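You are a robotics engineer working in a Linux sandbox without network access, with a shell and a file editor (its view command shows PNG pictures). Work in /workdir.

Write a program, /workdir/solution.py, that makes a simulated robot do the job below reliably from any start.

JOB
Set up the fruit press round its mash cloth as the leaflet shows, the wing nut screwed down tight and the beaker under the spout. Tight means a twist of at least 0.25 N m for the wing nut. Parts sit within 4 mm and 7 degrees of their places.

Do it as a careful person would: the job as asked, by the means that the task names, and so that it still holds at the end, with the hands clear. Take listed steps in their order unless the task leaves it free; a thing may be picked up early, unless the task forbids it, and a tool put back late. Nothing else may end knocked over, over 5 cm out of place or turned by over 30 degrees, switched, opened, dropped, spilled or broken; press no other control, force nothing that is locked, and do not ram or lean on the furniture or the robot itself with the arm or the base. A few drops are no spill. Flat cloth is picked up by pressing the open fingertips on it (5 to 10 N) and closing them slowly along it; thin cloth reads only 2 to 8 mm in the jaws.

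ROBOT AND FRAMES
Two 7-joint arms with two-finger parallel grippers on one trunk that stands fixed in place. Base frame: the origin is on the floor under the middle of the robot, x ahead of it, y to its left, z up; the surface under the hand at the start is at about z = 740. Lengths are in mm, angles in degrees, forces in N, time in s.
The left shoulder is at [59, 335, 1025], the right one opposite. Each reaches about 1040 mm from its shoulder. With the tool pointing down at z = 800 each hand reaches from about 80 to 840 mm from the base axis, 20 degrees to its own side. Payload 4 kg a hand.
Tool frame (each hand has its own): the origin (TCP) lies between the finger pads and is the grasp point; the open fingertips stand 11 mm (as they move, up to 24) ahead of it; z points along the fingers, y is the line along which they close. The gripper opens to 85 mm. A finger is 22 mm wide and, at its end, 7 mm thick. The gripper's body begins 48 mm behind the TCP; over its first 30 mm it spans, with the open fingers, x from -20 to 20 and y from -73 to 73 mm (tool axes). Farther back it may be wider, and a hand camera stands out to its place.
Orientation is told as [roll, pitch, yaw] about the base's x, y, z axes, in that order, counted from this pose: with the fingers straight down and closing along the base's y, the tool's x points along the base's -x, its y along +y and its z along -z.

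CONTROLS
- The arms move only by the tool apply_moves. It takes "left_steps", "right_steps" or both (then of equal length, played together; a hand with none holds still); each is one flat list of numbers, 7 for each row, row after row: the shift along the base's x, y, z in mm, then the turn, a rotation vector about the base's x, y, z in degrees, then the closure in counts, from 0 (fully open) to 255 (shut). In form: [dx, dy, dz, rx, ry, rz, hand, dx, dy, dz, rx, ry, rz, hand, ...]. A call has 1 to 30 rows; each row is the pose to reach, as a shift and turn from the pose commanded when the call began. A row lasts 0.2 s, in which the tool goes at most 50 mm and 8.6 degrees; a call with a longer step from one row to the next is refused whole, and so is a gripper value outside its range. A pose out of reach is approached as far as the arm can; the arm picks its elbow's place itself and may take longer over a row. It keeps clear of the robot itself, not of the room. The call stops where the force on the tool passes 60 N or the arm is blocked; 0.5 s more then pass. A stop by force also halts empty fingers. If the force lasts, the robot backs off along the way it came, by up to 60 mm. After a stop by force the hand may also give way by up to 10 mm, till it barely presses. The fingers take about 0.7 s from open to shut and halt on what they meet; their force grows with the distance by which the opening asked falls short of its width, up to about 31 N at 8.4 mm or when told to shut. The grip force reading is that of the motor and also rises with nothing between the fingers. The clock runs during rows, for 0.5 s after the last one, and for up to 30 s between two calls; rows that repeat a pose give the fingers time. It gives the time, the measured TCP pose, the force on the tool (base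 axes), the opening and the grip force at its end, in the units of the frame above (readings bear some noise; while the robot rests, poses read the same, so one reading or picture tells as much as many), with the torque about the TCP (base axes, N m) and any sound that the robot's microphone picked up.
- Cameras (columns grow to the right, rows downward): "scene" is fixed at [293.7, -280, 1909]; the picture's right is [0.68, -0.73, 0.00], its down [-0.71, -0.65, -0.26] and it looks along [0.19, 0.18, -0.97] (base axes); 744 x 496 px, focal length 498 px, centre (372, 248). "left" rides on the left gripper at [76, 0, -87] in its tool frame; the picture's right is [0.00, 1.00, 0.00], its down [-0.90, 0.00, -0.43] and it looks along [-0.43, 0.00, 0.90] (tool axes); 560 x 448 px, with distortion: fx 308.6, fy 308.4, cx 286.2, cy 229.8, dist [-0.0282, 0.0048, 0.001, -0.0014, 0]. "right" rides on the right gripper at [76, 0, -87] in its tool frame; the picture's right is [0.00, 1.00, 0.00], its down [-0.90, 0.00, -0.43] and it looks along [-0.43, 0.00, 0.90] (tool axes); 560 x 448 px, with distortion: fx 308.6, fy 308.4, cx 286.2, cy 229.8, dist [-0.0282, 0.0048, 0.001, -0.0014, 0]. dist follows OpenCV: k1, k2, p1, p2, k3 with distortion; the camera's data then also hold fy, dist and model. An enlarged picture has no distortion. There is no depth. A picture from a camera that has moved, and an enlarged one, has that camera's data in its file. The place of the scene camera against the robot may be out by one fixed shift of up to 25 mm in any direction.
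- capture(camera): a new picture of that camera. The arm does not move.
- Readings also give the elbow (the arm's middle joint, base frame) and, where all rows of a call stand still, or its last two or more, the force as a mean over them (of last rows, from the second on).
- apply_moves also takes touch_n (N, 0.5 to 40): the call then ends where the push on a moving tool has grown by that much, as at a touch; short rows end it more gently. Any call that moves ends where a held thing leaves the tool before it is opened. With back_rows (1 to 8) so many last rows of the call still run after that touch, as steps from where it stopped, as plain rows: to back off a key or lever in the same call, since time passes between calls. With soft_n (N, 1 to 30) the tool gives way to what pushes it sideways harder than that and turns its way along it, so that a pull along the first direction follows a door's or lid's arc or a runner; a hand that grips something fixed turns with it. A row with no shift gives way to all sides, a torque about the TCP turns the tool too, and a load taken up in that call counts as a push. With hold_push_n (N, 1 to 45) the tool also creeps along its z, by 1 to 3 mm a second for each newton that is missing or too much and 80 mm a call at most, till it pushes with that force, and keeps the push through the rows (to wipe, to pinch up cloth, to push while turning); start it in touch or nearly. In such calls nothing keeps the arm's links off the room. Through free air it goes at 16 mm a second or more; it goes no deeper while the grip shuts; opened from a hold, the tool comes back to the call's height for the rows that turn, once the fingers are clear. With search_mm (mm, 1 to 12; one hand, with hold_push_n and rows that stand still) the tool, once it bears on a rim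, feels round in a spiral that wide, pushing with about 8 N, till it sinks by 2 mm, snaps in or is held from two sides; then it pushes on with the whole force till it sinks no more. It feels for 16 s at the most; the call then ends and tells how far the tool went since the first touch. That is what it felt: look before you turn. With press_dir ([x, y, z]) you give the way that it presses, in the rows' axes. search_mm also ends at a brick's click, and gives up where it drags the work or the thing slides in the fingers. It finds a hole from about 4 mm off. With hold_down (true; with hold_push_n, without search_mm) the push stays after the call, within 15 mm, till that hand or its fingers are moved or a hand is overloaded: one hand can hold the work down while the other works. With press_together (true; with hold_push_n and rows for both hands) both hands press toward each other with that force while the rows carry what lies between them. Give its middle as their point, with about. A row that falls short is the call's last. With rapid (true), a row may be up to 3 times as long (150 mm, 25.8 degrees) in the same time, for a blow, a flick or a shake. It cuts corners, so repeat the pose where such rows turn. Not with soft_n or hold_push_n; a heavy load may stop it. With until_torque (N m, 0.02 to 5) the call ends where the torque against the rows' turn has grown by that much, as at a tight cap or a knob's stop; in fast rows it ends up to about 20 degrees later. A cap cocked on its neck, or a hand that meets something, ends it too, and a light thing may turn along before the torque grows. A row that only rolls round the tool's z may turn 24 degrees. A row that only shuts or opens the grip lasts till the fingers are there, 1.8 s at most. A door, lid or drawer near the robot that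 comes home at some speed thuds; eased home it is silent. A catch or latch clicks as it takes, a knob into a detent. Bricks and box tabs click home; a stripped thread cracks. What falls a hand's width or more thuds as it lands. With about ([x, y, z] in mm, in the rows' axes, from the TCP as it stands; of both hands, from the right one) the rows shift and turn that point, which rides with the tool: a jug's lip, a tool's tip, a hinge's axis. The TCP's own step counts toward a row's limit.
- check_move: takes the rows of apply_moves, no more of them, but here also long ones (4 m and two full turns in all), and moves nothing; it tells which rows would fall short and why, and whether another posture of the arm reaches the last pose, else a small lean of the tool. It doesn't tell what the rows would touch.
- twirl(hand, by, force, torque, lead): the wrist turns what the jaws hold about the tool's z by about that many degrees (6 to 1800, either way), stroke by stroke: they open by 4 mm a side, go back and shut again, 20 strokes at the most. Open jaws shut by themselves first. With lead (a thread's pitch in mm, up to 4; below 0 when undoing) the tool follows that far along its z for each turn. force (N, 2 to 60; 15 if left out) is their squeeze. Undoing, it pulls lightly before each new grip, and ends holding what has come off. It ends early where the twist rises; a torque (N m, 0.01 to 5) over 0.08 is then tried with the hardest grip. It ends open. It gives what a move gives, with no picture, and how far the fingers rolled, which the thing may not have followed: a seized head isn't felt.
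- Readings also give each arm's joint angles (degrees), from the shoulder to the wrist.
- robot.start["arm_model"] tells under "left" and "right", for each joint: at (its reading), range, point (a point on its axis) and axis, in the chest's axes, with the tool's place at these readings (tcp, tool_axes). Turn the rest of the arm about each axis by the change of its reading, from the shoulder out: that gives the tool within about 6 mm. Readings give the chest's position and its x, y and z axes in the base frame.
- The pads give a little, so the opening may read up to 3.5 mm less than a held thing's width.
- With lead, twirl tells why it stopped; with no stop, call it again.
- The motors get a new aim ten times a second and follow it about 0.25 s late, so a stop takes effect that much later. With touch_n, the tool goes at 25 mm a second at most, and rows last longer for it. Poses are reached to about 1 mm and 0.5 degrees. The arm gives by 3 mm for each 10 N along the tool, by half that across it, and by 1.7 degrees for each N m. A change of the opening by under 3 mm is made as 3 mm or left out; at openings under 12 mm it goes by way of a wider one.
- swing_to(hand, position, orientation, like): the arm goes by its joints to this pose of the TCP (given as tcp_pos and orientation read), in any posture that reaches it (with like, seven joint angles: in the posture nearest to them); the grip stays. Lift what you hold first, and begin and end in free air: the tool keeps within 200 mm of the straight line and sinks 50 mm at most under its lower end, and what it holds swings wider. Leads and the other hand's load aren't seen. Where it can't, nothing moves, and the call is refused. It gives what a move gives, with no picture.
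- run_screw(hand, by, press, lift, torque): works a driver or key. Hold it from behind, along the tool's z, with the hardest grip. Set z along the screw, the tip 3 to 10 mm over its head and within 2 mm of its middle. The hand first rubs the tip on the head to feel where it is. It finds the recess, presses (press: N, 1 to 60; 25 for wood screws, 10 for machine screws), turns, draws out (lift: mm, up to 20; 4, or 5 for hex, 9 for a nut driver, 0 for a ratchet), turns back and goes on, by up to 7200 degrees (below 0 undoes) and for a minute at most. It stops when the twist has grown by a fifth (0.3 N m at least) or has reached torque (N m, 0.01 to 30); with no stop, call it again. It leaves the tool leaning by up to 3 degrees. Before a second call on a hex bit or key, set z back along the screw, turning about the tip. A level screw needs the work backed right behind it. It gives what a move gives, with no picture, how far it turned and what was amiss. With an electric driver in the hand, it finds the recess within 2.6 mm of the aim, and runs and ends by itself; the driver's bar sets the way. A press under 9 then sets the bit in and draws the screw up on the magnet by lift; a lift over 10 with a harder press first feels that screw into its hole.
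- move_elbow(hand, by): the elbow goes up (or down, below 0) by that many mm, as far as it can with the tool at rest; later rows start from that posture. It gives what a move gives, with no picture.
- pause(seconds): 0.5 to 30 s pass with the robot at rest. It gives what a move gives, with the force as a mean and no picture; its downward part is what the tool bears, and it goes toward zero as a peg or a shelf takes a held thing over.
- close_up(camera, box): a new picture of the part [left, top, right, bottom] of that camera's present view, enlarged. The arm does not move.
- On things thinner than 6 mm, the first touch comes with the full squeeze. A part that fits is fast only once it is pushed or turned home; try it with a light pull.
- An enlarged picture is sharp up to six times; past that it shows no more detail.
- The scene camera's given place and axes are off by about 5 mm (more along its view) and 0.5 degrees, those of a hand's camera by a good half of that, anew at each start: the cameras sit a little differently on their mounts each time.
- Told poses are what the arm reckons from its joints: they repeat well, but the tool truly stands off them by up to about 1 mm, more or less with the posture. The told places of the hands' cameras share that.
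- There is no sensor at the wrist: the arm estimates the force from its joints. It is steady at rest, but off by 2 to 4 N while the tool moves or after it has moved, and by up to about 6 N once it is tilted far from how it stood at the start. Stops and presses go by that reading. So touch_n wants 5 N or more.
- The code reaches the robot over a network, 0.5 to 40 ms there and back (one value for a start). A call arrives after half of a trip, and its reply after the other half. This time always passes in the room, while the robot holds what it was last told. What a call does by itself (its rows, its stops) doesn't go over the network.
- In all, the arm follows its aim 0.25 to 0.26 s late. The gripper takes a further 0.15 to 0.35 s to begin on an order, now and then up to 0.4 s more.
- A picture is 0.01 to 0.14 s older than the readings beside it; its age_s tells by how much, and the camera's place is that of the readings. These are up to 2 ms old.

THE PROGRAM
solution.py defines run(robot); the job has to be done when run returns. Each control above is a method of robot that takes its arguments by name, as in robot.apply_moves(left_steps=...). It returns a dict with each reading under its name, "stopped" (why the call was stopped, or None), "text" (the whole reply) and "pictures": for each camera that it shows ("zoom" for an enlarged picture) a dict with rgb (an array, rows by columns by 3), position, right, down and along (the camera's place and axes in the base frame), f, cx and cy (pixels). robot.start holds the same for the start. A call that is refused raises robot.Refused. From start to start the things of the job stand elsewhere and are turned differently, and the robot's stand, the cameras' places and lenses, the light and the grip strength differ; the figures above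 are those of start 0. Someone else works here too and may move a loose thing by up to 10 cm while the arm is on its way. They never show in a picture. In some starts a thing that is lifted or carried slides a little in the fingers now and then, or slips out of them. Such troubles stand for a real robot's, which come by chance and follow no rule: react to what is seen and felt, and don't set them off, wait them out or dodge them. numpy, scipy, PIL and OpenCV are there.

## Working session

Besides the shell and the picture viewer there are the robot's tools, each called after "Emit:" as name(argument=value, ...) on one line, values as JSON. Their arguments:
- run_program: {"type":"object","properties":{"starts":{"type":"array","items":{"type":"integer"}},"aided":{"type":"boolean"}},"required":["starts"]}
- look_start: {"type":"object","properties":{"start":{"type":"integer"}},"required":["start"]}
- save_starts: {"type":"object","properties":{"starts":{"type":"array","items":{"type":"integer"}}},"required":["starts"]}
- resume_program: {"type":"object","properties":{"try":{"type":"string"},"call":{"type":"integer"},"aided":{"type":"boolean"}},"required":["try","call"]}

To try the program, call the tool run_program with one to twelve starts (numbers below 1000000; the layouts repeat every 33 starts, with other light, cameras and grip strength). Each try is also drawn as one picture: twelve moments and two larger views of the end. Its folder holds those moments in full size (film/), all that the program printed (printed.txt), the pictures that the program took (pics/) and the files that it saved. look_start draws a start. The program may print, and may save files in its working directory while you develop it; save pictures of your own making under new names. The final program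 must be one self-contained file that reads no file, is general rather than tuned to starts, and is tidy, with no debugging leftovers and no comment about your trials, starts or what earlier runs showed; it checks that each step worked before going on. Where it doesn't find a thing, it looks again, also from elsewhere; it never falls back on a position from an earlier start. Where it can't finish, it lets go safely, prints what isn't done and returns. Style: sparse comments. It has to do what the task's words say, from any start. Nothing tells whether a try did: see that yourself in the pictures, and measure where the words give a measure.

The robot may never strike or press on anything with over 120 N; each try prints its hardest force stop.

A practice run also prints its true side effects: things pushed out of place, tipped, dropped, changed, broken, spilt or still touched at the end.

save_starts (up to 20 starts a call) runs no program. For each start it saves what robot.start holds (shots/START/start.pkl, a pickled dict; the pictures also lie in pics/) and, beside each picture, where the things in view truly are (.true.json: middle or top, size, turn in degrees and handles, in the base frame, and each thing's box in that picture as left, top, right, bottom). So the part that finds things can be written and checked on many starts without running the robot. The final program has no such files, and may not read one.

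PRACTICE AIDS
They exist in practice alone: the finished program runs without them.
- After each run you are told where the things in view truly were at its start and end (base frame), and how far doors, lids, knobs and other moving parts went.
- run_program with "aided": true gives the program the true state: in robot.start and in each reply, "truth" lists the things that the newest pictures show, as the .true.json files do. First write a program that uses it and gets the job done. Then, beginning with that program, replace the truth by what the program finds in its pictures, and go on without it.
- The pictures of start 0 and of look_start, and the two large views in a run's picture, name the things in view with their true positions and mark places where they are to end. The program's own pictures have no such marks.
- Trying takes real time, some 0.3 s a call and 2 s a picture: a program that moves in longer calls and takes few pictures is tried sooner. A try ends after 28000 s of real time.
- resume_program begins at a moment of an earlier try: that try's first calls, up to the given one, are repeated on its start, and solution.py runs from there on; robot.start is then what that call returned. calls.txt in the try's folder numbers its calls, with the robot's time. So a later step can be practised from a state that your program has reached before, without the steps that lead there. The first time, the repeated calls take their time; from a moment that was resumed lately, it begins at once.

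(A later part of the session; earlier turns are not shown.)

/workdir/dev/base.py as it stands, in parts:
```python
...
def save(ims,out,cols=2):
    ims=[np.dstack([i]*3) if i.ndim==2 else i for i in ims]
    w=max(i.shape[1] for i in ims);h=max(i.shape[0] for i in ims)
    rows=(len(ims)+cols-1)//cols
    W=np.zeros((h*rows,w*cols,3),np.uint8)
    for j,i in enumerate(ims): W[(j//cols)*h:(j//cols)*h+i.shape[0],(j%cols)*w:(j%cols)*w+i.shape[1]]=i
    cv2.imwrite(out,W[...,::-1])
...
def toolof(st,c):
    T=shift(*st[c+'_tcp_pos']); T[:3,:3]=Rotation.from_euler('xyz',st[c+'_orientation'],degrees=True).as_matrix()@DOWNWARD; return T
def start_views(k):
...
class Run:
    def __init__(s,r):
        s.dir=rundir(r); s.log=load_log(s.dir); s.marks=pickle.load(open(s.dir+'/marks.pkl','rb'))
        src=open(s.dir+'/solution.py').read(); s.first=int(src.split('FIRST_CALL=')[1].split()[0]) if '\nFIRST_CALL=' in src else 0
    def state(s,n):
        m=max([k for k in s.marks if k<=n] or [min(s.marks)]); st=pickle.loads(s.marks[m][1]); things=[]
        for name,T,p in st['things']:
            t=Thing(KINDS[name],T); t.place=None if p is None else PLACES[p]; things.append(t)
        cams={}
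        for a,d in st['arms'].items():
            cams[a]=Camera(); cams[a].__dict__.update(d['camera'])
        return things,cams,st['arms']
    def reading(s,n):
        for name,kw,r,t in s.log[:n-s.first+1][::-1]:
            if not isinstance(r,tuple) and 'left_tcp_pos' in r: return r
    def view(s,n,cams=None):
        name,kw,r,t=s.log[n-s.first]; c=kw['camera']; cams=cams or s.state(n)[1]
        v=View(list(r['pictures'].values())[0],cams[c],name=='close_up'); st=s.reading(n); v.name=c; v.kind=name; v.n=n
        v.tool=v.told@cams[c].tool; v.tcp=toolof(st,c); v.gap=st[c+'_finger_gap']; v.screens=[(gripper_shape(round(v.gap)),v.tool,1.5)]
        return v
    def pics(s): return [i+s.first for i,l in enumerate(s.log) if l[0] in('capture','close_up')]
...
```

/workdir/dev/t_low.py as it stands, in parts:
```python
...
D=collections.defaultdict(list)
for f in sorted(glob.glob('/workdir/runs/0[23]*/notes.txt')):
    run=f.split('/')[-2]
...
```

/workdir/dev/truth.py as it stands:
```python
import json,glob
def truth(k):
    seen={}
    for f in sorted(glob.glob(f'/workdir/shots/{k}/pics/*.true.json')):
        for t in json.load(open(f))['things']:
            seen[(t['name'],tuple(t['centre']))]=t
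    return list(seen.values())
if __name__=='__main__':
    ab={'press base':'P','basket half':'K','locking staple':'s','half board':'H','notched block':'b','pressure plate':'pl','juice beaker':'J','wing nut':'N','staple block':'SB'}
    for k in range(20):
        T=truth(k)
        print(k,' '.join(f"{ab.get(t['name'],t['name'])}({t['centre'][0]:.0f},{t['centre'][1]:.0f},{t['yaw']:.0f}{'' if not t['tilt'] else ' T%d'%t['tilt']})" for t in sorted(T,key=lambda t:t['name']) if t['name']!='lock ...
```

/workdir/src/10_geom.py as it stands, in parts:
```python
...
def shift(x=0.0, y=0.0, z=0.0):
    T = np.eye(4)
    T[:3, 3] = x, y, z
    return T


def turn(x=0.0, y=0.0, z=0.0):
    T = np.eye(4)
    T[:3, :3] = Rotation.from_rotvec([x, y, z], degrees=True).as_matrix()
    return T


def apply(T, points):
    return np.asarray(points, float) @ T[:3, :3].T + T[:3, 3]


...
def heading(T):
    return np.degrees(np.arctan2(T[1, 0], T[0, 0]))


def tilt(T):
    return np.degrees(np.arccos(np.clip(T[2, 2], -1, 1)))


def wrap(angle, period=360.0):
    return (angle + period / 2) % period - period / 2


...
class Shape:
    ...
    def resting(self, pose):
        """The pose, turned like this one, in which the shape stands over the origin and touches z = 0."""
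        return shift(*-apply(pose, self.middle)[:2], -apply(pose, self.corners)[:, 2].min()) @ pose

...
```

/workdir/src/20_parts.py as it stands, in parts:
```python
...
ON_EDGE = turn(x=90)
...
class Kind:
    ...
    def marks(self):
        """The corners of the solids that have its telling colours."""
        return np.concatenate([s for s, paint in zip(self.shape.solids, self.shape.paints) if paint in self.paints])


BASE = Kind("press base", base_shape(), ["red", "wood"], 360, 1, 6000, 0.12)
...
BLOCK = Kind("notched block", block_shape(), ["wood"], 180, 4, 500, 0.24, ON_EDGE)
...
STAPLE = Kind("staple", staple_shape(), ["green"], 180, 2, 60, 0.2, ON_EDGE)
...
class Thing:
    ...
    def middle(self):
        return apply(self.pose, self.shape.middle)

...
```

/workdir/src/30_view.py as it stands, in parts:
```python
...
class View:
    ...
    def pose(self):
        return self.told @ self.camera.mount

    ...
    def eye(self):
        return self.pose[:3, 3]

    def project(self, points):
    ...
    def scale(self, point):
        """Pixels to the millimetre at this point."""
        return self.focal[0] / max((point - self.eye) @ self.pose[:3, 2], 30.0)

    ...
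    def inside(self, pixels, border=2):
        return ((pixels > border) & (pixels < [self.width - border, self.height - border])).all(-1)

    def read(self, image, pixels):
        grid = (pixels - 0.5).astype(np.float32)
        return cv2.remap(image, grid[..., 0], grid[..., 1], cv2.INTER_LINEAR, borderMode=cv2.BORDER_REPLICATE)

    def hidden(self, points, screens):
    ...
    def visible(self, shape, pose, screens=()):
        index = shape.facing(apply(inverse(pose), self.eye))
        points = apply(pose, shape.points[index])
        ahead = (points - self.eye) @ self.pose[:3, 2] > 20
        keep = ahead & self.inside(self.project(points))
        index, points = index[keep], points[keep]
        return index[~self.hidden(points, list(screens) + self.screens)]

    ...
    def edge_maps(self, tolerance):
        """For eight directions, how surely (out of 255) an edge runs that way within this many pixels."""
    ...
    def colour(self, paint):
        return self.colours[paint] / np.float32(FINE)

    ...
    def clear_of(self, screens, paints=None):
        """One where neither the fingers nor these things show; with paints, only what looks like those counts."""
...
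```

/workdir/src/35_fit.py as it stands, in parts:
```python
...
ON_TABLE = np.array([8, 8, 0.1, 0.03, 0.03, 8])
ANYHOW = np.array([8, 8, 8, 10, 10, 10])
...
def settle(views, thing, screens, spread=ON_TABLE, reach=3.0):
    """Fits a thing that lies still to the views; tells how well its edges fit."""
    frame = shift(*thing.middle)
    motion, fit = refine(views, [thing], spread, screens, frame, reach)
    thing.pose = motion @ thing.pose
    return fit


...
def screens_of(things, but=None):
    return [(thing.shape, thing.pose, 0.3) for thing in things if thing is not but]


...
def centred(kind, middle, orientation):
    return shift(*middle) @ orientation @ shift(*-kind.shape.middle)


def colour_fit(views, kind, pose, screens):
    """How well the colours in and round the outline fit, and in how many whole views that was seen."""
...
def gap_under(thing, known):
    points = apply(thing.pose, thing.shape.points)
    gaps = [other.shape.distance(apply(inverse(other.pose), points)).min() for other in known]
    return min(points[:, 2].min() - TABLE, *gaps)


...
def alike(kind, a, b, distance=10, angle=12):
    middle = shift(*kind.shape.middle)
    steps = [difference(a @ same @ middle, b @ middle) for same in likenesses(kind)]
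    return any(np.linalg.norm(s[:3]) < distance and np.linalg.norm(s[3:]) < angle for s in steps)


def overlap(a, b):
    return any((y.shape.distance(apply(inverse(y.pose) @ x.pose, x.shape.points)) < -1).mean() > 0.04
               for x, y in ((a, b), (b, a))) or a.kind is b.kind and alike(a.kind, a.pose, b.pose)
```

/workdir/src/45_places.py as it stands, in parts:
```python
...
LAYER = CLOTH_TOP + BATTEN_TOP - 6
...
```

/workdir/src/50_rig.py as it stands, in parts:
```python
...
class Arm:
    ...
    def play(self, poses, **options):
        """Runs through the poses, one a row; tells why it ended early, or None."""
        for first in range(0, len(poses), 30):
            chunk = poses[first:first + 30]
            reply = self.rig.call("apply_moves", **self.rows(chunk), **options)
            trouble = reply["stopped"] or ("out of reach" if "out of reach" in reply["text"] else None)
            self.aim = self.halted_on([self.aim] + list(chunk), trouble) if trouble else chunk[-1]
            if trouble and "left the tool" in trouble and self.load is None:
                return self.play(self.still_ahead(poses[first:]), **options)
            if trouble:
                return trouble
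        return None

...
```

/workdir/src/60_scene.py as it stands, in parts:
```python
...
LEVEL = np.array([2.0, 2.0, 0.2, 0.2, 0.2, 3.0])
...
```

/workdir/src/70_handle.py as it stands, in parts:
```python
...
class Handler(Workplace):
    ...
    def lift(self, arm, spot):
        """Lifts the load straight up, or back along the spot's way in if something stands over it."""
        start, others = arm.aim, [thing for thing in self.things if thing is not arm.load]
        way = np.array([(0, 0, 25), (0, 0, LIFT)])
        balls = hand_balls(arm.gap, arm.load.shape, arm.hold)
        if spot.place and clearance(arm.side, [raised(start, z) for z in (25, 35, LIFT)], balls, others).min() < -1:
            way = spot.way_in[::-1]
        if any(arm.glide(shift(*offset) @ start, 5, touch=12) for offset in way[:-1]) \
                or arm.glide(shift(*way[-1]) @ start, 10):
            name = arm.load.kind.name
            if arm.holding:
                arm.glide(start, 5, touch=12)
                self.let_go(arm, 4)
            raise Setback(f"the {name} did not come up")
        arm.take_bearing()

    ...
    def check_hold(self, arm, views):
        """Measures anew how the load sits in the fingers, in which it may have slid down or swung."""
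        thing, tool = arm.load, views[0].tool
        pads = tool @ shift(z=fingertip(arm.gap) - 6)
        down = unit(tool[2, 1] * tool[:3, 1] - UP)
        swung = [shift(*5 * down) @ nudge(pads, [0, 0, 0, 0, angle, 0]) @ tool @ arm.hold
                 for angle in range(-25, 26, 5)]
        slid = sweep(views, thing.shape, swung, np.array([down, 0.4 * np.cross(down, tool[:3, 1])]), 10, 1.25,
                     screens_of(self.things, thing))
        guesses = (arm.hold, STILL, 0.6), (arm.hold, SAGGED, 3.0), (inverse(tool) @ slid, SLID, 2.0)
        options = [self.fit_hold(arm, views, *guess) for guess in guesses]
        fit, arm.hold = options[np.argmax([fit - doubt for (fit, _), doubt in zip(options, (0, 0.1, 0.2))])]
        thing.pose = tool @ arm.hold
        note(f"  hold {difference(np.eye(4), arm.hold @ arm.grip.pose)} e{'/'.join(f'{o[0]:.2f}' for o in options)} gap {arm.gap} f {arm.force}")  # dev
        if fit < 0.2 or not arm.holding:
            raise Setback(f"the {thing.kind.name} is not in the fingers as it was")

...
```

View /tmp/a.png

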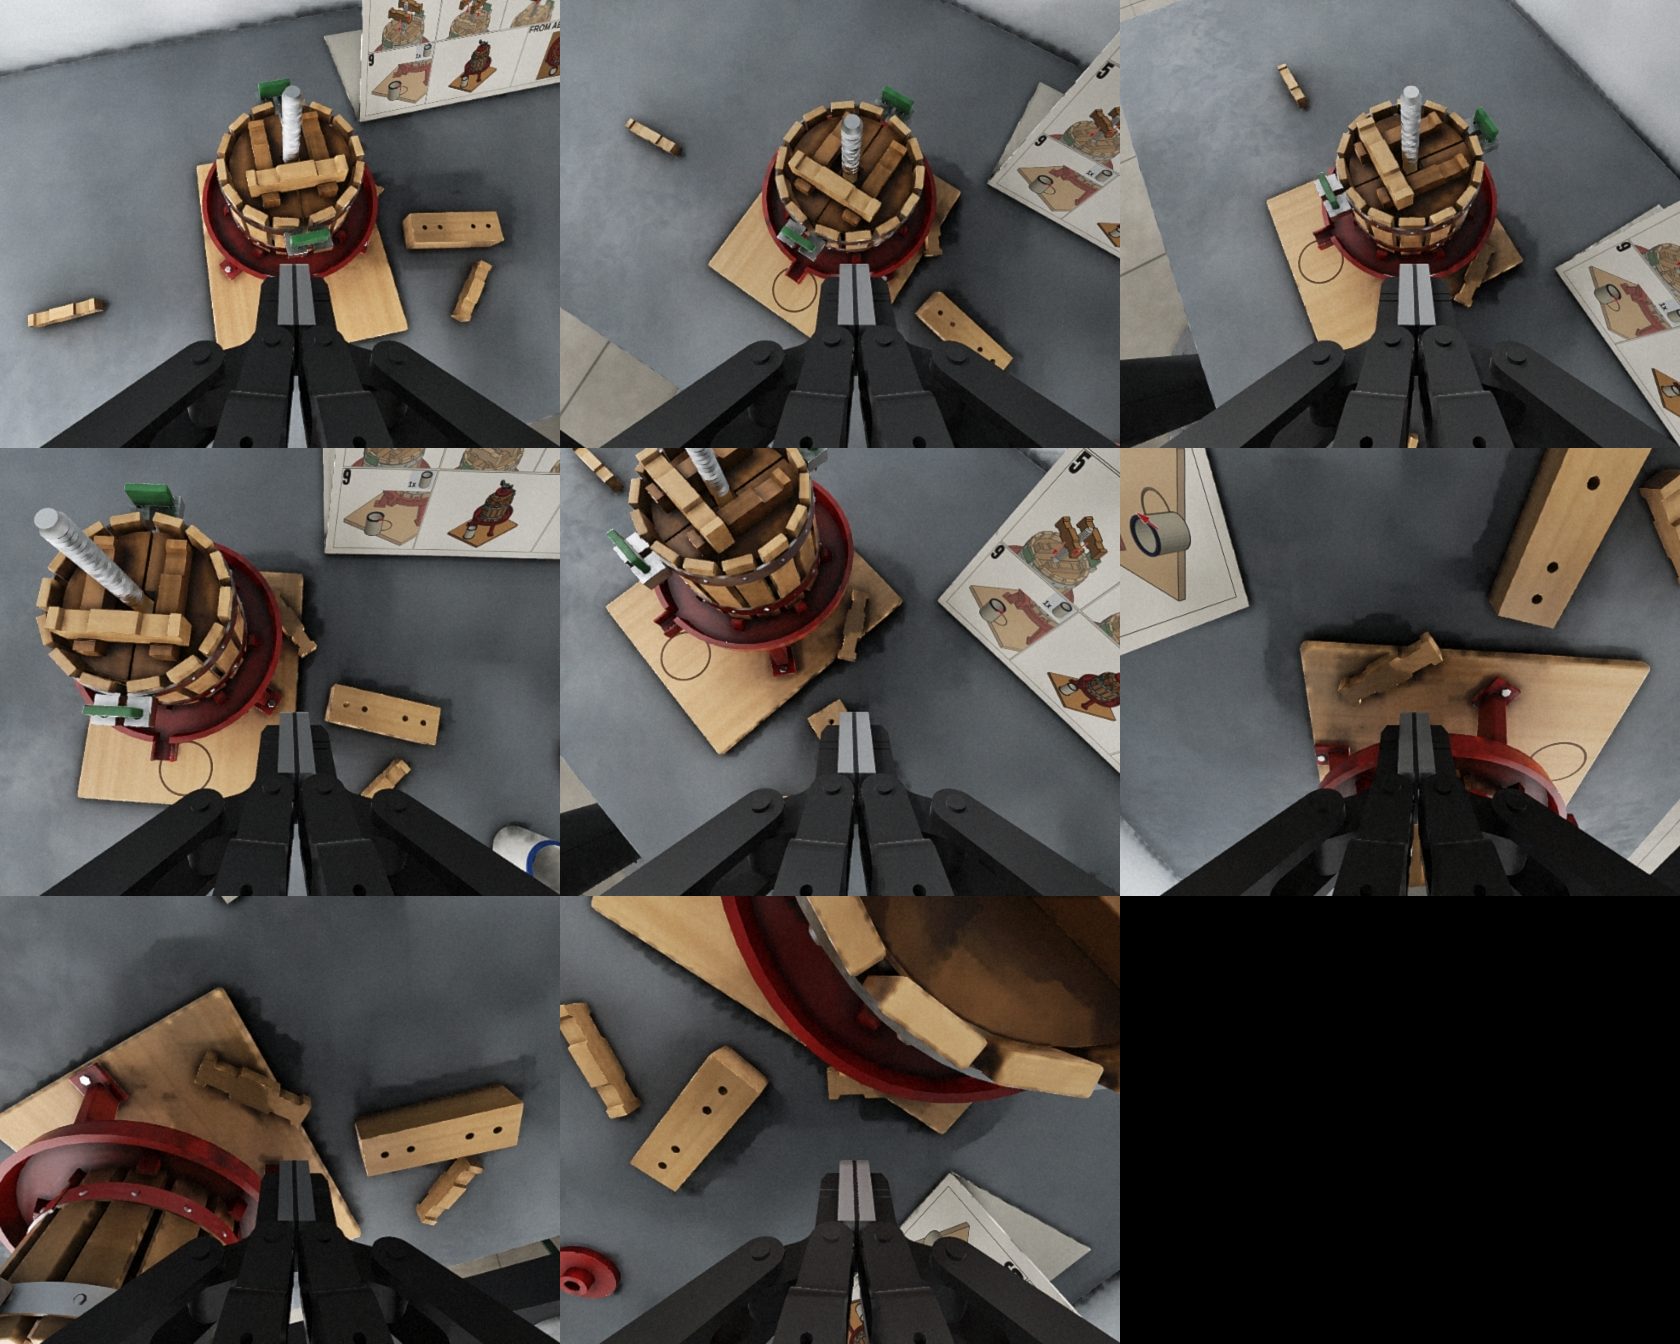

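```bash
cd /workdir; cat > dev/t_creep.py <<'EOF'
exec(open('/workdir/dev/base.py').read())
R=Run(sys.argv[1]); rec=[k for k,(n,_) in sorted(R.marks.items()) if n=='recover']
for m in rec:
    things,cams,_=R.state(m); P=[p for p in R.pics() if p>m][:3]; V=[R.view(p) for p in P]
    base=[t for t in things if t.kind is BASE][0]; out=[]
    for t in things:
        if t.kind is STAPLE and t.place:
            best=[]
            for yaw in (-8,-4,0,4,8):
                c=Thing(STAPLE,base.pose@t.place.pose@turn(z=yaw)); f=settle(V,c,screens_of(things,t),LEVEL,1.5); best.append((round(f,2),round(wrap(heading(c.pose)-heading(base.pose),180),1)))
            out.append(max(best))
    print(m,R.reading(P[-1])['clock'],out)
EOF
python dev/t_creep.py 044_start104
```

```text
60 147.6 []
97 233.5 []
259 518.5 [(np.float64(0.6), np.float64(1.3)), (np.float64(0.62), np.float64(2.6))]
329 669.7 [(np.float64(0.64), np.float64(0.9)), (np.float64(0.65), np.float64(2.0))]
433 1032.3 [(np.float64(0.62), np.float64(5.3)), (np.float64(0.67), np.float64(6.9))]
606 1526.7 [(np.float64(0.58), np.float64(4.2)), (np.float64(0.64), np.float64(6.1))]
713 1891.0 [(np.float64(0.58), np.float64(7.7)), (np.float64(0.68), np.float64(8.6))]
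810 2210.1 [(np.float64(0.56), np.float64(8.3)), (np.float64(0.65), np.float64(9.3))]
916 2599.0 [(np.float64(0.56), np.float64(8.0)), (np.float64(0.68), np.float64(9.6))]
1022 3012.4 [(np.float64(0.57), np.float64(8.2)), (np.float64(0.68), np.float64(9.4))]
```

```bash
cd /workdir; cat > dev/t_slips.py <<'EOF'
exec(open('/workdir/dev/base.py').read())
import os
for d in sorted(glob.glob('/workdir/runs/0[234]*')):
    if not os.path.exists(d+'/marks.pkl') or not os.path.exists(d+'/notes.txt'): continue
    N=open(d+'/notes.txt').read().splitlines(); last=''
    for l in N:
        if '===' in l: last=l
        if 'SETBACK' in l and ('left the tool' in l or 'did not come up' in l or 'slipped' in l or 'not in the fingers' in l):
            n=int(l[1:l.index(']')])
            try:
                R=Run(os.path.basename(d)); things,_,_=R.state(n); st=R.reading(n); arm='left' if ' left ' in last else 'right'
                base=[t for t in things if t.kind is BASE][0]; p=apply(inverse(base.pose),st[arm+'_tcp_pos'])
                found=next((x for x in N if 'FOUND' in x and int(x[1:x.index(']')])>n),'')
                print(os.path.basename(d),n,last.split('===')[1][:24],'|',l.split('SETBACK')[1][:46],'| r %.0f z %.0f'%(np.hypot(*p[:2]),p[2]),found[:70])
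            except Exception as e: print(d,n,'?',repr(e)[:50])
EOF
python dev/t_slips.py
```

```text
/workdir/runs/020_start0 284 ? FileNotFoundError(2, 'No such file or directory')
022_start16 340  wing nut right cost 0.2 |  the wing nut did not come up | r 5 z 315 
/workdir/runs/023_start16 357 ? FileNotFoundError(2, 'No such file or directory')
/workdir/runs/024_start1 43 ? FileNotFoundError(2, 'No such file or directory')
/workdir/runs/026_start6 167 ? FileNotFoundError(2, 'No such file or directory')
/workdir/runs/027_start10 425 ? FileNotFoundError(2, 'No such file or directory')
/workdir/runs/028_start19 203 ? FileNotFoundError(2, 'No such file or directory')
/workdir/runs/028_start19 282 ? FileNotFoundError(2, 'No such file or directory')
031_start1 434  upper block right cost  |  the notched block did not come up | r 239 z 53 [453] FOUND notched block [520.53  11.04 751.96] -15 t0
031_start1 577  pressure plate right co |  the arm was stopped: stopped in row 23 (right | r 31 z 320 [599] FOUND pressure plate [ 766.37 -116.3   759.96] -35 t16
031_start1 692  wing nut right cost 0.9 |  the arm was stopped: stopped in row 9 (right  | r 188 z 174 [873] FOUND wing nut [ 761.74 -164.98  751.7 ] 50 t118
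033_start34 73  basket half left cost 0 |  the arm was stopped: stopped in row 4 (left h | r 380 z 204 [92] FOUND basket half [640.41 433.21 785.9 ] -16 t0
033_start34 125  basket half left cost 1 |  the arm was stopped: stopped in row 14 (left  | r 175 z 363 [144] FOUND basket half [714.83 273.91 770.67] -155 t90
033_start34 152  detour basket half left |  the basket half did not come up | r 287 z 113 [172] FOUND basket half [722.38 264.65 770.73] 162 t90
033_start34 321  half board right cost 2 |  the arm was stopped: stopped in row 5 (right  | r 234 z 177 [340] FOUND half board [476.07 179.89 752.74] -120 t0
033_start34 391  lower block left cost 1 |  the notched block did not come up | r 310 z 78 [411] FOUND notched block [ 470.28 -196.51  747.  ] 94 t90
033_start41 245  upper block left cost 1 |  the arm was stopped: stopped in row 8 (left h | r 318 z 197 [266] FOUND notched block [ 536.16 -255.8   747.03] -16 t90
033_start42 61  basket half left cost 0 |  the basket half did not come up | r 403 z 127 [83] FOUND basket half [756.88 449.51 786.06] 4 t0
033_start42 212  half board left cost 2. |  the arm was stopped: stopped in row 11 (left  | r 269 z 212 [230] FOUND half board [714.08 332.67 752.95] -118 t0
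033_start42 337  upper block right cost  |  the notched block did not come up | r 245 z 78 [359] FOUND notched block [ 751.11 -222.98  746.99] 106 t90
033_start44 41  basket half left cost 0 |  the arm was stopped: stopped in row 6 (left h | r 425 z 273 [61] FOUND basket half [829.67 271.12 770.92] -7 t90
037_start40 279  pressure plate left cos |  the pressure plate did not come up | r 458 z 60 [299] FOUND pressure plate [ 472.13 -332.87  749.81] -137 t0
043_start45 64  basket half left cost 0 |  the arm was stopped: stopped in row 9 (left h | r 432 z 300 [82] FOUND basket half [676.42 433.02 785.89] -164 t0
043_start48 203  lower block right cost  |  the notched block did not come up | r 303 z 59 [222] FOUND notched block [ 557.39 -186.61  750.18] 105 t0
043_start52 157  half board left cost 1. |  the arm was stopped: stopped in row 16 (left  | r 130 z 346 [175] FOUND half board [531.47 171.92 752.89] 90 t0
043_start52 246  upper block left cost 1 |  the notched block did not come up | r 218 z 61 [267] FOUND notched block [ 474.36 -154.12  750.13] -172 t0
043_start52 295  upper block right cost  |  the notched block did not come up | r 241 z 59 [316] FOUND notched block [ 735.46 -119.55  750.01] 78 t0
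043_start57 156  detour half board left  |  the half board did not come up | r 366 z 64 [174] FOUND half board [470.75 384.99 752.88] -76 t0
043_start57 282  upper block left cost 4 |  the arm was stopped: stopped in row 11 (left  | r 145 z 204 [302] FOUND notched block [729.82 124.24 749.95] -100 t0
044_start104 60  basket half left cost 1 |  the basket half did not come up | r 194 z 147 [79] FOUND basket half [683.42 118.06 775.55] -126 t90
044_start104 259  lower block left cost 0 |  the arm was stopped: stopped in row 6 (left h | r 244 z 219 [280] FOUND notched block [ 428.91 -177.62  747.04] 69 t90
044_start104 329  lower block right cost  |  the arm was stopped: stopped in row 17 (right | r 108 z 218 [431] FOUND notched block [ 642.27 -155.26  799.68] 131 t78
044_start105 239  upper block right cost  |  the arm was stopped: stopped in row 8 (right  | r 287 z 202 [259] FOUND notched block [ 633.43 -330.43  749.92] 140 t0
```

```bash
cd /workdir; cat > dev/t_creep2.py <<'EOF'
exec(open('/workdir/dev/base.py').read())
import os
for d in sorted(glob.glob('/workdir/runs/04[0-9]*')+glob.glob('/workdir/runs/03[3-7]*')):
    if not os.path.exists(d+'/marks.pkl') or not os.path.exists(d+'/notes.txt'): continue
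    try:
        R=Run(os.path.basename(d)); N=open(d+'/notes.txt').read().splitlines()
        P=[int(l[1:l.index(']')]) for l in N if 'nut at' in l][-1:]
        S=[int(l[1:l.index(']')]) for l in N if 'VERIFY staple' in l]
        if not P or not S: continue
        things,cams,_=R.state(P[0]); V=[R.view(p) for p in P]
    except Exception as e: continue
    base=[t for t in things if t.kind is BASE][0]; out=[]
    for t in things:
        if t.kind is STAPLE and t.place:
            best=[]
            for yaw in (-6,0,6):
                c=Thing(STAPLE,base.pose@t.place.pose@turn(z=yaw)); f=settle(V,c,screens_of(things,t),LEVEL,1.5); best.append((round(float(f),2),round(float(wrap(heading(c.pose)-heading(base.pose),180)),1)))
            out.append(max(best))
    print(os.path.basename(d),'dt %.0f'%(R.reading(P[-1])['clock']-R.reading(S[0])['clock']),out,flush=True)
EOF
python dev/t_creep2.py
```

```text
033_start34 dt 758 [(0.7, 0.5), (0.0, 6.0)]
033_start37 dt 527 [(0.69, 0.5), (0.61, 0.4)]
033_start41 dt 645 [(0.72, -0.3), (0.48, 3.4)]
033_start42 dt 859 [(0.56, 0.6), (0.0, 6.0)]
033_start49 dt 575 [(0.7, 0.3), (0.58, -0.2)]
037_start33 dt 536 [(0.62, -0.6), (0.69, 2.3)]
037_start35 dt 500 [(0.74, -1.3), (0.56, -1.4)]
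037_start36 dt 490 [(0.7, 0.1), (0.58, -0.2)]
037_start38 dt 516 [(0.58, -1.8), (0.66, -0.3)]
037_start39 dt 508 [(0.66, -5.5), (0.55, 1.2)]
037_start40 dt 673 [(0.71, 0.8), (0.71, -0.4)]
043_start43 dt 510 [(0.6, 0.4), (0.67, 5.3)]
043_start45 dt 531 [(0.7, 3.2), (0.62, -0.4)]
043_start46 dt 520 [(0.59, 0.1), (0.7, 0.6)]
043_start48 dt 760 [(0.81, 5.9), (0.66, -1.3)]
043_start51 dt 598 [(0.55, -0.1), (0.69, 0.4)]
043_start52 dt 814 [(0.58, 3.1), (0.72, 4.9)]
043_start57 dt 811 [(0.56, 3.8), (0.64, 1.6)]
043_start59 dt 510 [(0.63, 1.2), (0.68, 1.4)]
043_start60 dt 505 [(0.53, -0.3), (0.69, 0.6)]
043_start61 dt 573 [(0.79, -0.1), (0.61, -0.7)]
044_start100 dt 598 [(0.79, 5.5), (0.67, 0.5)]
044_start101 dt 515 [(0.68, 0.1), (0.63, 2.4)]
044_start102 dt 521 [(0.56, -1.0), (0.61, 2.7)]
044_start103 dt 498 [(0.81, -0.4), (0.64, 1.8)]
044_start105 dt 588 [(0.65, 0.5), (0.65, 0.7)]
044_start113 dt 520 [(0.68, 0.6), (0.68, 0.6)]
044_start116 dt 513 [(0.69, -5.7), (0.54, -0.7)]
```

```bash
cd /workdir; cat > /tmp/t1.py <<'EOF'
exec(open('/workdir/dev/base.py').read())
R=Run('044_start104'); things,cams,_=R.state(329)
held=R.state(329)[2]['right']['load']; things=[t for k,t in enumerate(things) if k!=held]
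V=[R.view(p) for p in (332,334,336,338,340,343,345,347)]
truth_=Thing(BLOCK,centred(BLOCK,(675,-147,761),turn(z=33)@ON_EDGE))
for name,vs in (('base',V[:3]),('near',V[3:5]),('close',V[5:]),('all',V)):
    c=Thing(BLOCK,truth_.pose); f=settle(vs,c,screens_of(things),ON_TABLE,2); print(name,f,c.middle,heading(c.pose),colour_fit(vs,BLOCK,c.pose,screens_of(things)))
ims=[]
for v in V[2:7]:
    E=v.edge_maps(1).copy(); 
    base=v.edge_cache[0].copy()
    known=np.zeros_like(base)
    for t in things:
        idx=v.visible(t.shape,t.pose,screens_of(things,t)); 
        if not len(idx): continue
        p=apply(t.pose,t.shape.points[idx]); d=(t.shape.tangents[idx]*t.shape.lengths[idx,None]/2)@t.pose[:3,:3].T
        a,b=v.project(p-d),v.project(p+d)
        for x,y in zip(a,b): cv2.line(known[0],tuple(x.astype(int)),tuple(y.astype(int)),255,5)
    m=base.max(0); im=np.dstack([m,m*(known[0]==0),m*(known[0]==0)])
    c=v.project(truth_.middle).astype(int); x0,y0=np.clip(c-[140,112],0,[280,224])
    up=lambda i: cv2.resize(i[y0:y0+224,x0:x0+280],None,fx=1.4,fy=1.4)
    ims+=[up(v.rgb),up(im)]
save(ims,'/tmp/a.png',4)
EOF
python /tmp/t1.py
```

```text
base 0.6313397476957905 [ 675.09 -146.74  761.01] 34.40998798555027 (np.float32(0.89426184), np.float32(0.07181713))
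near 0.7064753848432153 [ 676.14 -147.26  761.  ] 32.67060015447935 (np.float32(0.89816266), np.float32(0.052926928))
close 0.7090816623111892 [ 675.41 -146.58  761.01] 32.67802511154233 (np.float32(0.9671488), np.float32(0.05240618))
all 0.6548244111291608 [ 675.56 -146.83  761.06] 32.662375598079166 (np.float32(0.8904192), np.float32(0.17141157))
```

View /tmp/a.png

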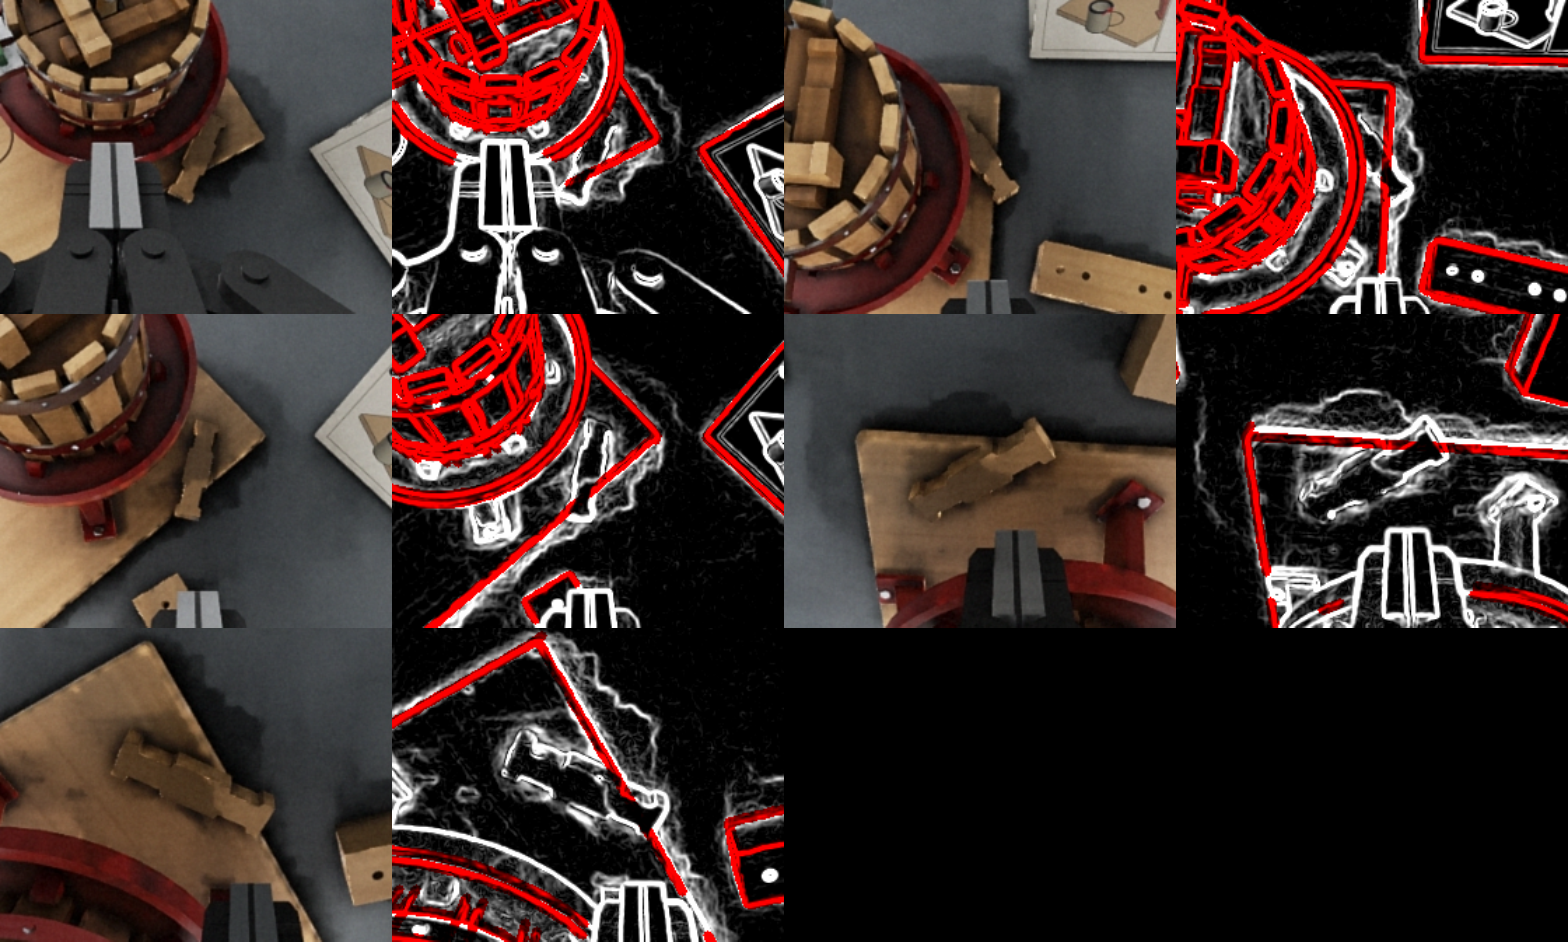

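```bash
cd /workdir; cat > /tmp/new.py <<'EOF'
import copy
def unexplained(view, things):
    """A copy of the view whose edge maps keep only those edges of wood that none of these things accounts for."""
    maps = view.edge_maps(0).copy()
    for thing in things:
        shape, pose = thing.shape, thing.pose
        index = view.visible(shape, pose, screens_of(things, thing))
        halves = shape.tangents[index] * shape.lengths[index, None] / 2
        ends = view.project(apply(pose, shape.points[index, None] + halves[:, None] * [[-1], [1]]))
        ways = np.arctan2(*(ends[:, 1] - ends[:, 0]).T[::-1]) * 8 / np.pi
        for way, image in enumerate(maps):
            cv2.polylines(image, list(ends[np.abs(wrap(ways - way, 8)) < 1.6].astype(np.int32)), False, 0, 4)
    wood, red = (cv2.dilate(view.colour(paint), np.ones((5, 5), np.uint8)) for paint in ("wood", "red"))
    other = copy.copy(view)
    other.edge_cache = {0: maps * (wood * (1 - red) * view.clear_of([]) > 0.5)}
    return other

def busy_points(views, base, known):
    """Points on the base's board and on the stack round which many unexplained edges show, the busiest first."""
    grid = np.mgrid[-120:121:10, -170:121:10].reshape(2, -1).T
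    radii = np.linalg.norm(grid, axis=1)
    points = apply(base.pose, np.r_[np.insert(grid[radii > 85], 2, 26, axis=1), np.insert(grid[radii < 45], 2, LAYER + 22, axis=1)])
    total, count = 0.0, 0.7
    for view in views:
        density = cv2.GaussianBlur(view.edge_maps(0).max(0).astype(np.float32)/255, (0, 0), 14 * view.scale(points.mean(0)))
        pixels = view.project(points)
        shown = view.inside(pixels) & ~view.hidden(points, screens_of(known) + view.screens)
        total, count = total + shown * view.read(density, pixels[None])[0], count + shown
    score=total/count
    apart=[]
    for k in np.argsort(-score):
        if all(np.linalg.norm(points[k]-points[j])>65 for j in apart): apart.append(k)
    return [(points[k].round(),round(float(score[k]),3)) for k in apart[:5]]
EOF
cat > /tmp/t1.py <<'EOF'
exec(open('/workdir/dev/base.py').read()); exec(open('/tmp/new.py').read())
R=Run('044_start104')
for m,PP in ((329,(332,334,336,338,340)),(433,None),(713,None),(259,None)):
    things,cams,arms=R.state(m); held=[a['load'] for a in arms.values()]; things=[t for k,t in enumerate(things) if k not in held and not (t.kind is BLOCK and t.toppled)]
    V=[R.view(p) for p in [p for p in R.pics() if p>m][:5]]; base=things[0]
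    U=[unexplained(v,things) for v in V]
    print(m,busy_points(U,base,things))
    if m==329: save([u.edge_maps(0).max(0) for u in U]+[unexplained(R.view(345),things).edge_maps(0).max(0)],'/tmp/a.png',3)
EOF
python /tmp/t1.py
```

```text
329 [(array([ 653., -163.,  766.]), 0.269), (array([638., -82., 930.]), 0.255), (array([602., -19., 930.]), 0.207), (array([490., -42., 766.]), 0.176), (array([ 715., -137.,  766.]), 0.154)]
433 [(array([638., -82., 930.]), 0.286), (array([ 653., -163.,  766.]), 0.245), (array([632., -12., 930.]), 0.239), (array([490., -43., 766.]), 0.181), (array([ 715., -137.,  766.]), 0.169)]
713 [(array([611., -32., 930.]), 0.257), (array([680., -45., 930.]), 0.171), (array([501., -17., 766.]), 0.141), (array([ 644., -164.,  766.]), 0.135), (array([636.,  77., 766.]), 0.126)]
259 [(array([601., -31., 930.]), 0.276), (array([ 464., -142.,  766.]), 0.222), (array([663.,  -5., 930.]), 0.218), (array([481., -33., 766.]), 0.194), (array([648., -84., 930.]), 0.194)]
```

View /tmp/a.png

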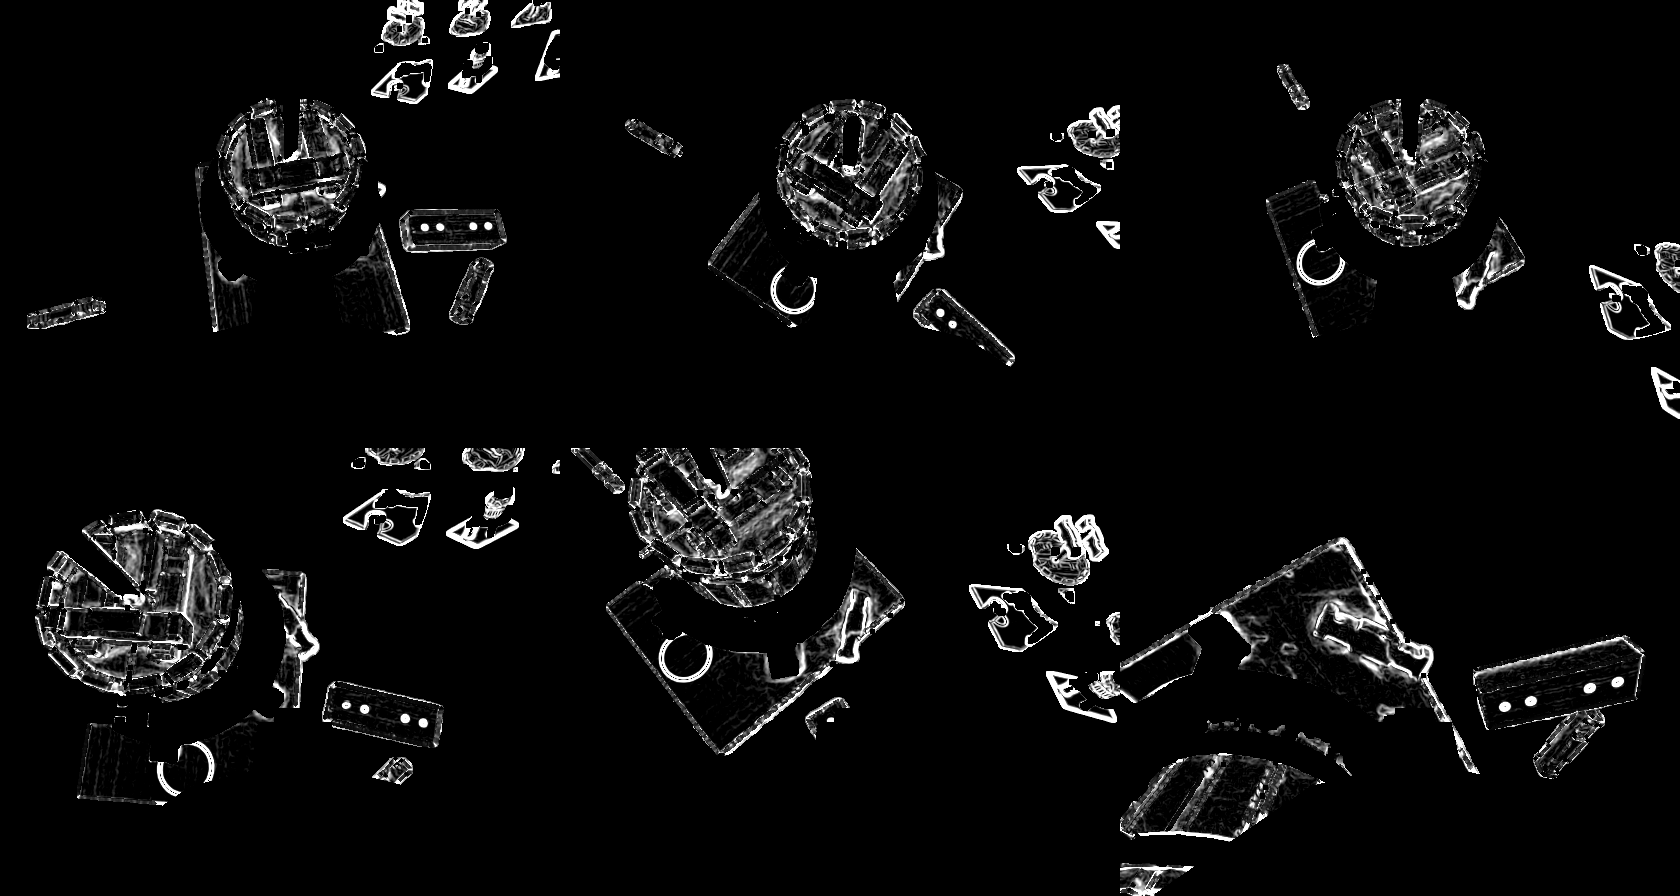

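```bash
cd /workdir; cat >> /tmp/new.py <<'EOF'

def sweeps(views, shape, poses, axes, extent, step, screens, doubt=20):
    offsets = np.arange(-extent, extent + 0.1, step)
    shifts = np.stack(np.meshgrid(offsets, offsets), -1).reshape(-1, 2) @ axes
    for pose in poses:
        total, count = np.zeros(len(shifts)), doubt
        for view in views:
            index = view.visible(shape, pose, screens)
            index = index[::1 + len(index) // 200]
            if len(index):
                points = apply(pose, shape.points[index])
                along = view.project(points + 0.5 * shape.tangents[index] @ pose[:3, :3].T) - view.project(points)
                ways = np.round(np.arctan2(along[:, 1], along[:, 0]) * 8 / np.pi).astype(int) % 8
                maps = view.edge_maps(int(np.clip(0.6 * step * view.scale(apply(pose, shape.middle)), 1, 8)))
                pixels = view.project(points + shifts[:, None]).clip(0, [view.width - 1, view.height - 1]).astype(int)
                total, count = total + maps[ways, pixels[..., 1], pixels[..., 0]].sum(1), count + len(index)
        yield total.max() / count / 255, shift(*shifts[total.argmax()]) @ pose

def on_wood(views, kind, base, known):
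    tiles = np.mgrid[-100:101:40, -140:101:40].reshape(2, -1).T
    feet = [(*tile, 14) for tile in tiles if np.linalg.norm(tile) > 75]
    feet += [(x, y, z) for x in (-20, 20) for y in (-20, 20) for z in (160, 174, 188)]
    rests = [kind.shape.resting(T) for T in (np.eye(4), kind.bed)]
    poses = [base.pose @ shift(*foot) @ turn(z=yaw) @ rest for foot in feet for rest in rests for yaw in range(0, kind.period, 12)]
    found = sorted(sweeps(views, kind.shape, poses, base.pose[:3,:2].T, 20, 4, screens_of(known), 200), key=lambda e:-e[0])
    out=[]
    for s,p in found:
        t=Thing(kind,p)
        if len(out)<12 and not any(alike(kind,p,q,12,20) for _,q in out) and not any(overlap(t,o) for o in known): out.append((s,p))
    return out
EOF
cat > /tmp/t1.py <<'EOF'
exec(open('/workdir/dev/base.py').read()); exec(open('/tmp/new.py').read())
R=Run('044_start104')
for m in (329,713,259):
    things,cams,arms=R.state(m); held=[a['load'] for a in arms.values()]; things=[t for k,t in enumerate(things) if k not in held and not (t.kind is BLOCK and t.toppled)]
    V=[R.view(p) for p in [p for p in R.pics() if p>m][:5]]; base=things[0]
    U=[unexplained(v,things) for v in V]; t0=time.time()
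    F=on_wood(U,BLOCK,base,things); print(m,time.time()-t0)
    for s,p in F:
        t=Thing(BLOCK,p); e=settle(V,t,screens_of(things),ANYHOW,2.5); s2=next(sweeps(U,t.shape,[t.pose],np.eye(3)[:2],0,1,screens_of(things),200))[0]
        print('  %.2f'%s,t.middle.round(),round(tilt(t.pose)),'e%.2f u%.2f'%(e,s2),'gap %.1f'%gap_under(t,things))
EOF
python /tmp/t1.py
```

```text
329 27.34030818939209
  0.50 [ 675. -147.  763.] 94 e0.63 u0.47 gap 0.8
  0.37 [ 674. -147.  767.] 10 e0.44 u0.32 gap 0.7
  0.35 [ 634. -143.  761.] 4 e0.35 u0.28 gap -3.9
  0.35 [ 632. -139.  760.] 90 e0.35 u0.28 gap -2.5
  0.34 [633. -81. 938.] 2 e0.29 u0.15 gap 0.1
  0.33 [630. -80. 934.] 99 e0.28 u0.14 gap 0.2
  0.33 [612. -52. 934.] 95 e0.33 u0.14 gap -0.5
  0.32 [ 679. -151.  758.] 94 e0.32 u0.23 gap -5.4
  0.32 [639. -81. 922.] 4 e0.28 u0.14 gap -1.5
  0.31 [602. -76. 938.] 2 e0.24 u0.13 gap -0.5
  0.31 [638. -69. 924.] 3 e0.31 u0.15 gap -5.2
  0.30 [616. -48. 938.] 2 e0.23 u0.12 gap -0.4
713 19.428636074066162
  0.28 [609. -42. 937.] 1 e0.28 u0.13 gap -0.6
  0.28 [606. -62. 938.] 3 e0.31 u0.13 gap -3.1
  0.27 [608. -41. 935.] 91 e0.28 u0.10 gap -2.7
  0.25 [620. -46. 936.] 93 e0.27 u0.13 gap -3.0
  0.25 [603. -41. 940.] 2 e0.31 u0.09 gap -2.3
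  0.24 [628. -71. 937.] 1 e0.29 u0.11 gap -1.2
  0.24 [651. -60. 938.] 7 e0.29 u0.11 gap -1.1
  0.23 [639. -62. 938.] 5 e0.26 u0.08 gap -1.2
  0.23 [620. -63. 937.] 2 e0.27 u0.09 gap -4.0
  0.23 [649. -65. 932.] 94 e0.32 u0.09 gap -2.3
  0.22 [638. -75. 936.] 92 e0.32 u0.09 gap 1.0
  0.22 [622. -63. 933.] 91 e0.31 u0.08 gap -1.8
259 22.174834966659546
  0.27 [622. -18. 934.] 85 e0.31 u0.15 gap 8.7
  0.27 [613. -41. 936.] 88 e0.31 u0.13 gap 0.0
  0.27 [614. -13. 940.] 2 e0.32 u0.12 gap 12.7
  0.27 [601. -45. 937.] 1 e0.28 u0.11 gap 13.2
  0.27 [639. -19. 921.] 98 e0.31 u0.16 gap -0.7
  0.26 [616. -41. 938.] 1 e0.28 u0.13 gap 5.3
  0.26 [622. -22. 934.] 85 e0.31 u0.10 gap -0.6
  0.26 [636. -14. 935.] 95 e0.28 u0.14 gap 10.5
  0.26 [637. -32. 938.] 1 e0.26 u0.12 gap -2.9
  0.26 [617. -41. 935.] 92 e0.28 u0.13 gap 1.9
  0.26 [614. -37. 937.] 7 e0.29 u0.11 gap -4.6
  0.25 [618. -29. 938.] 1 e0.27 u0.10 gap 5.6
```

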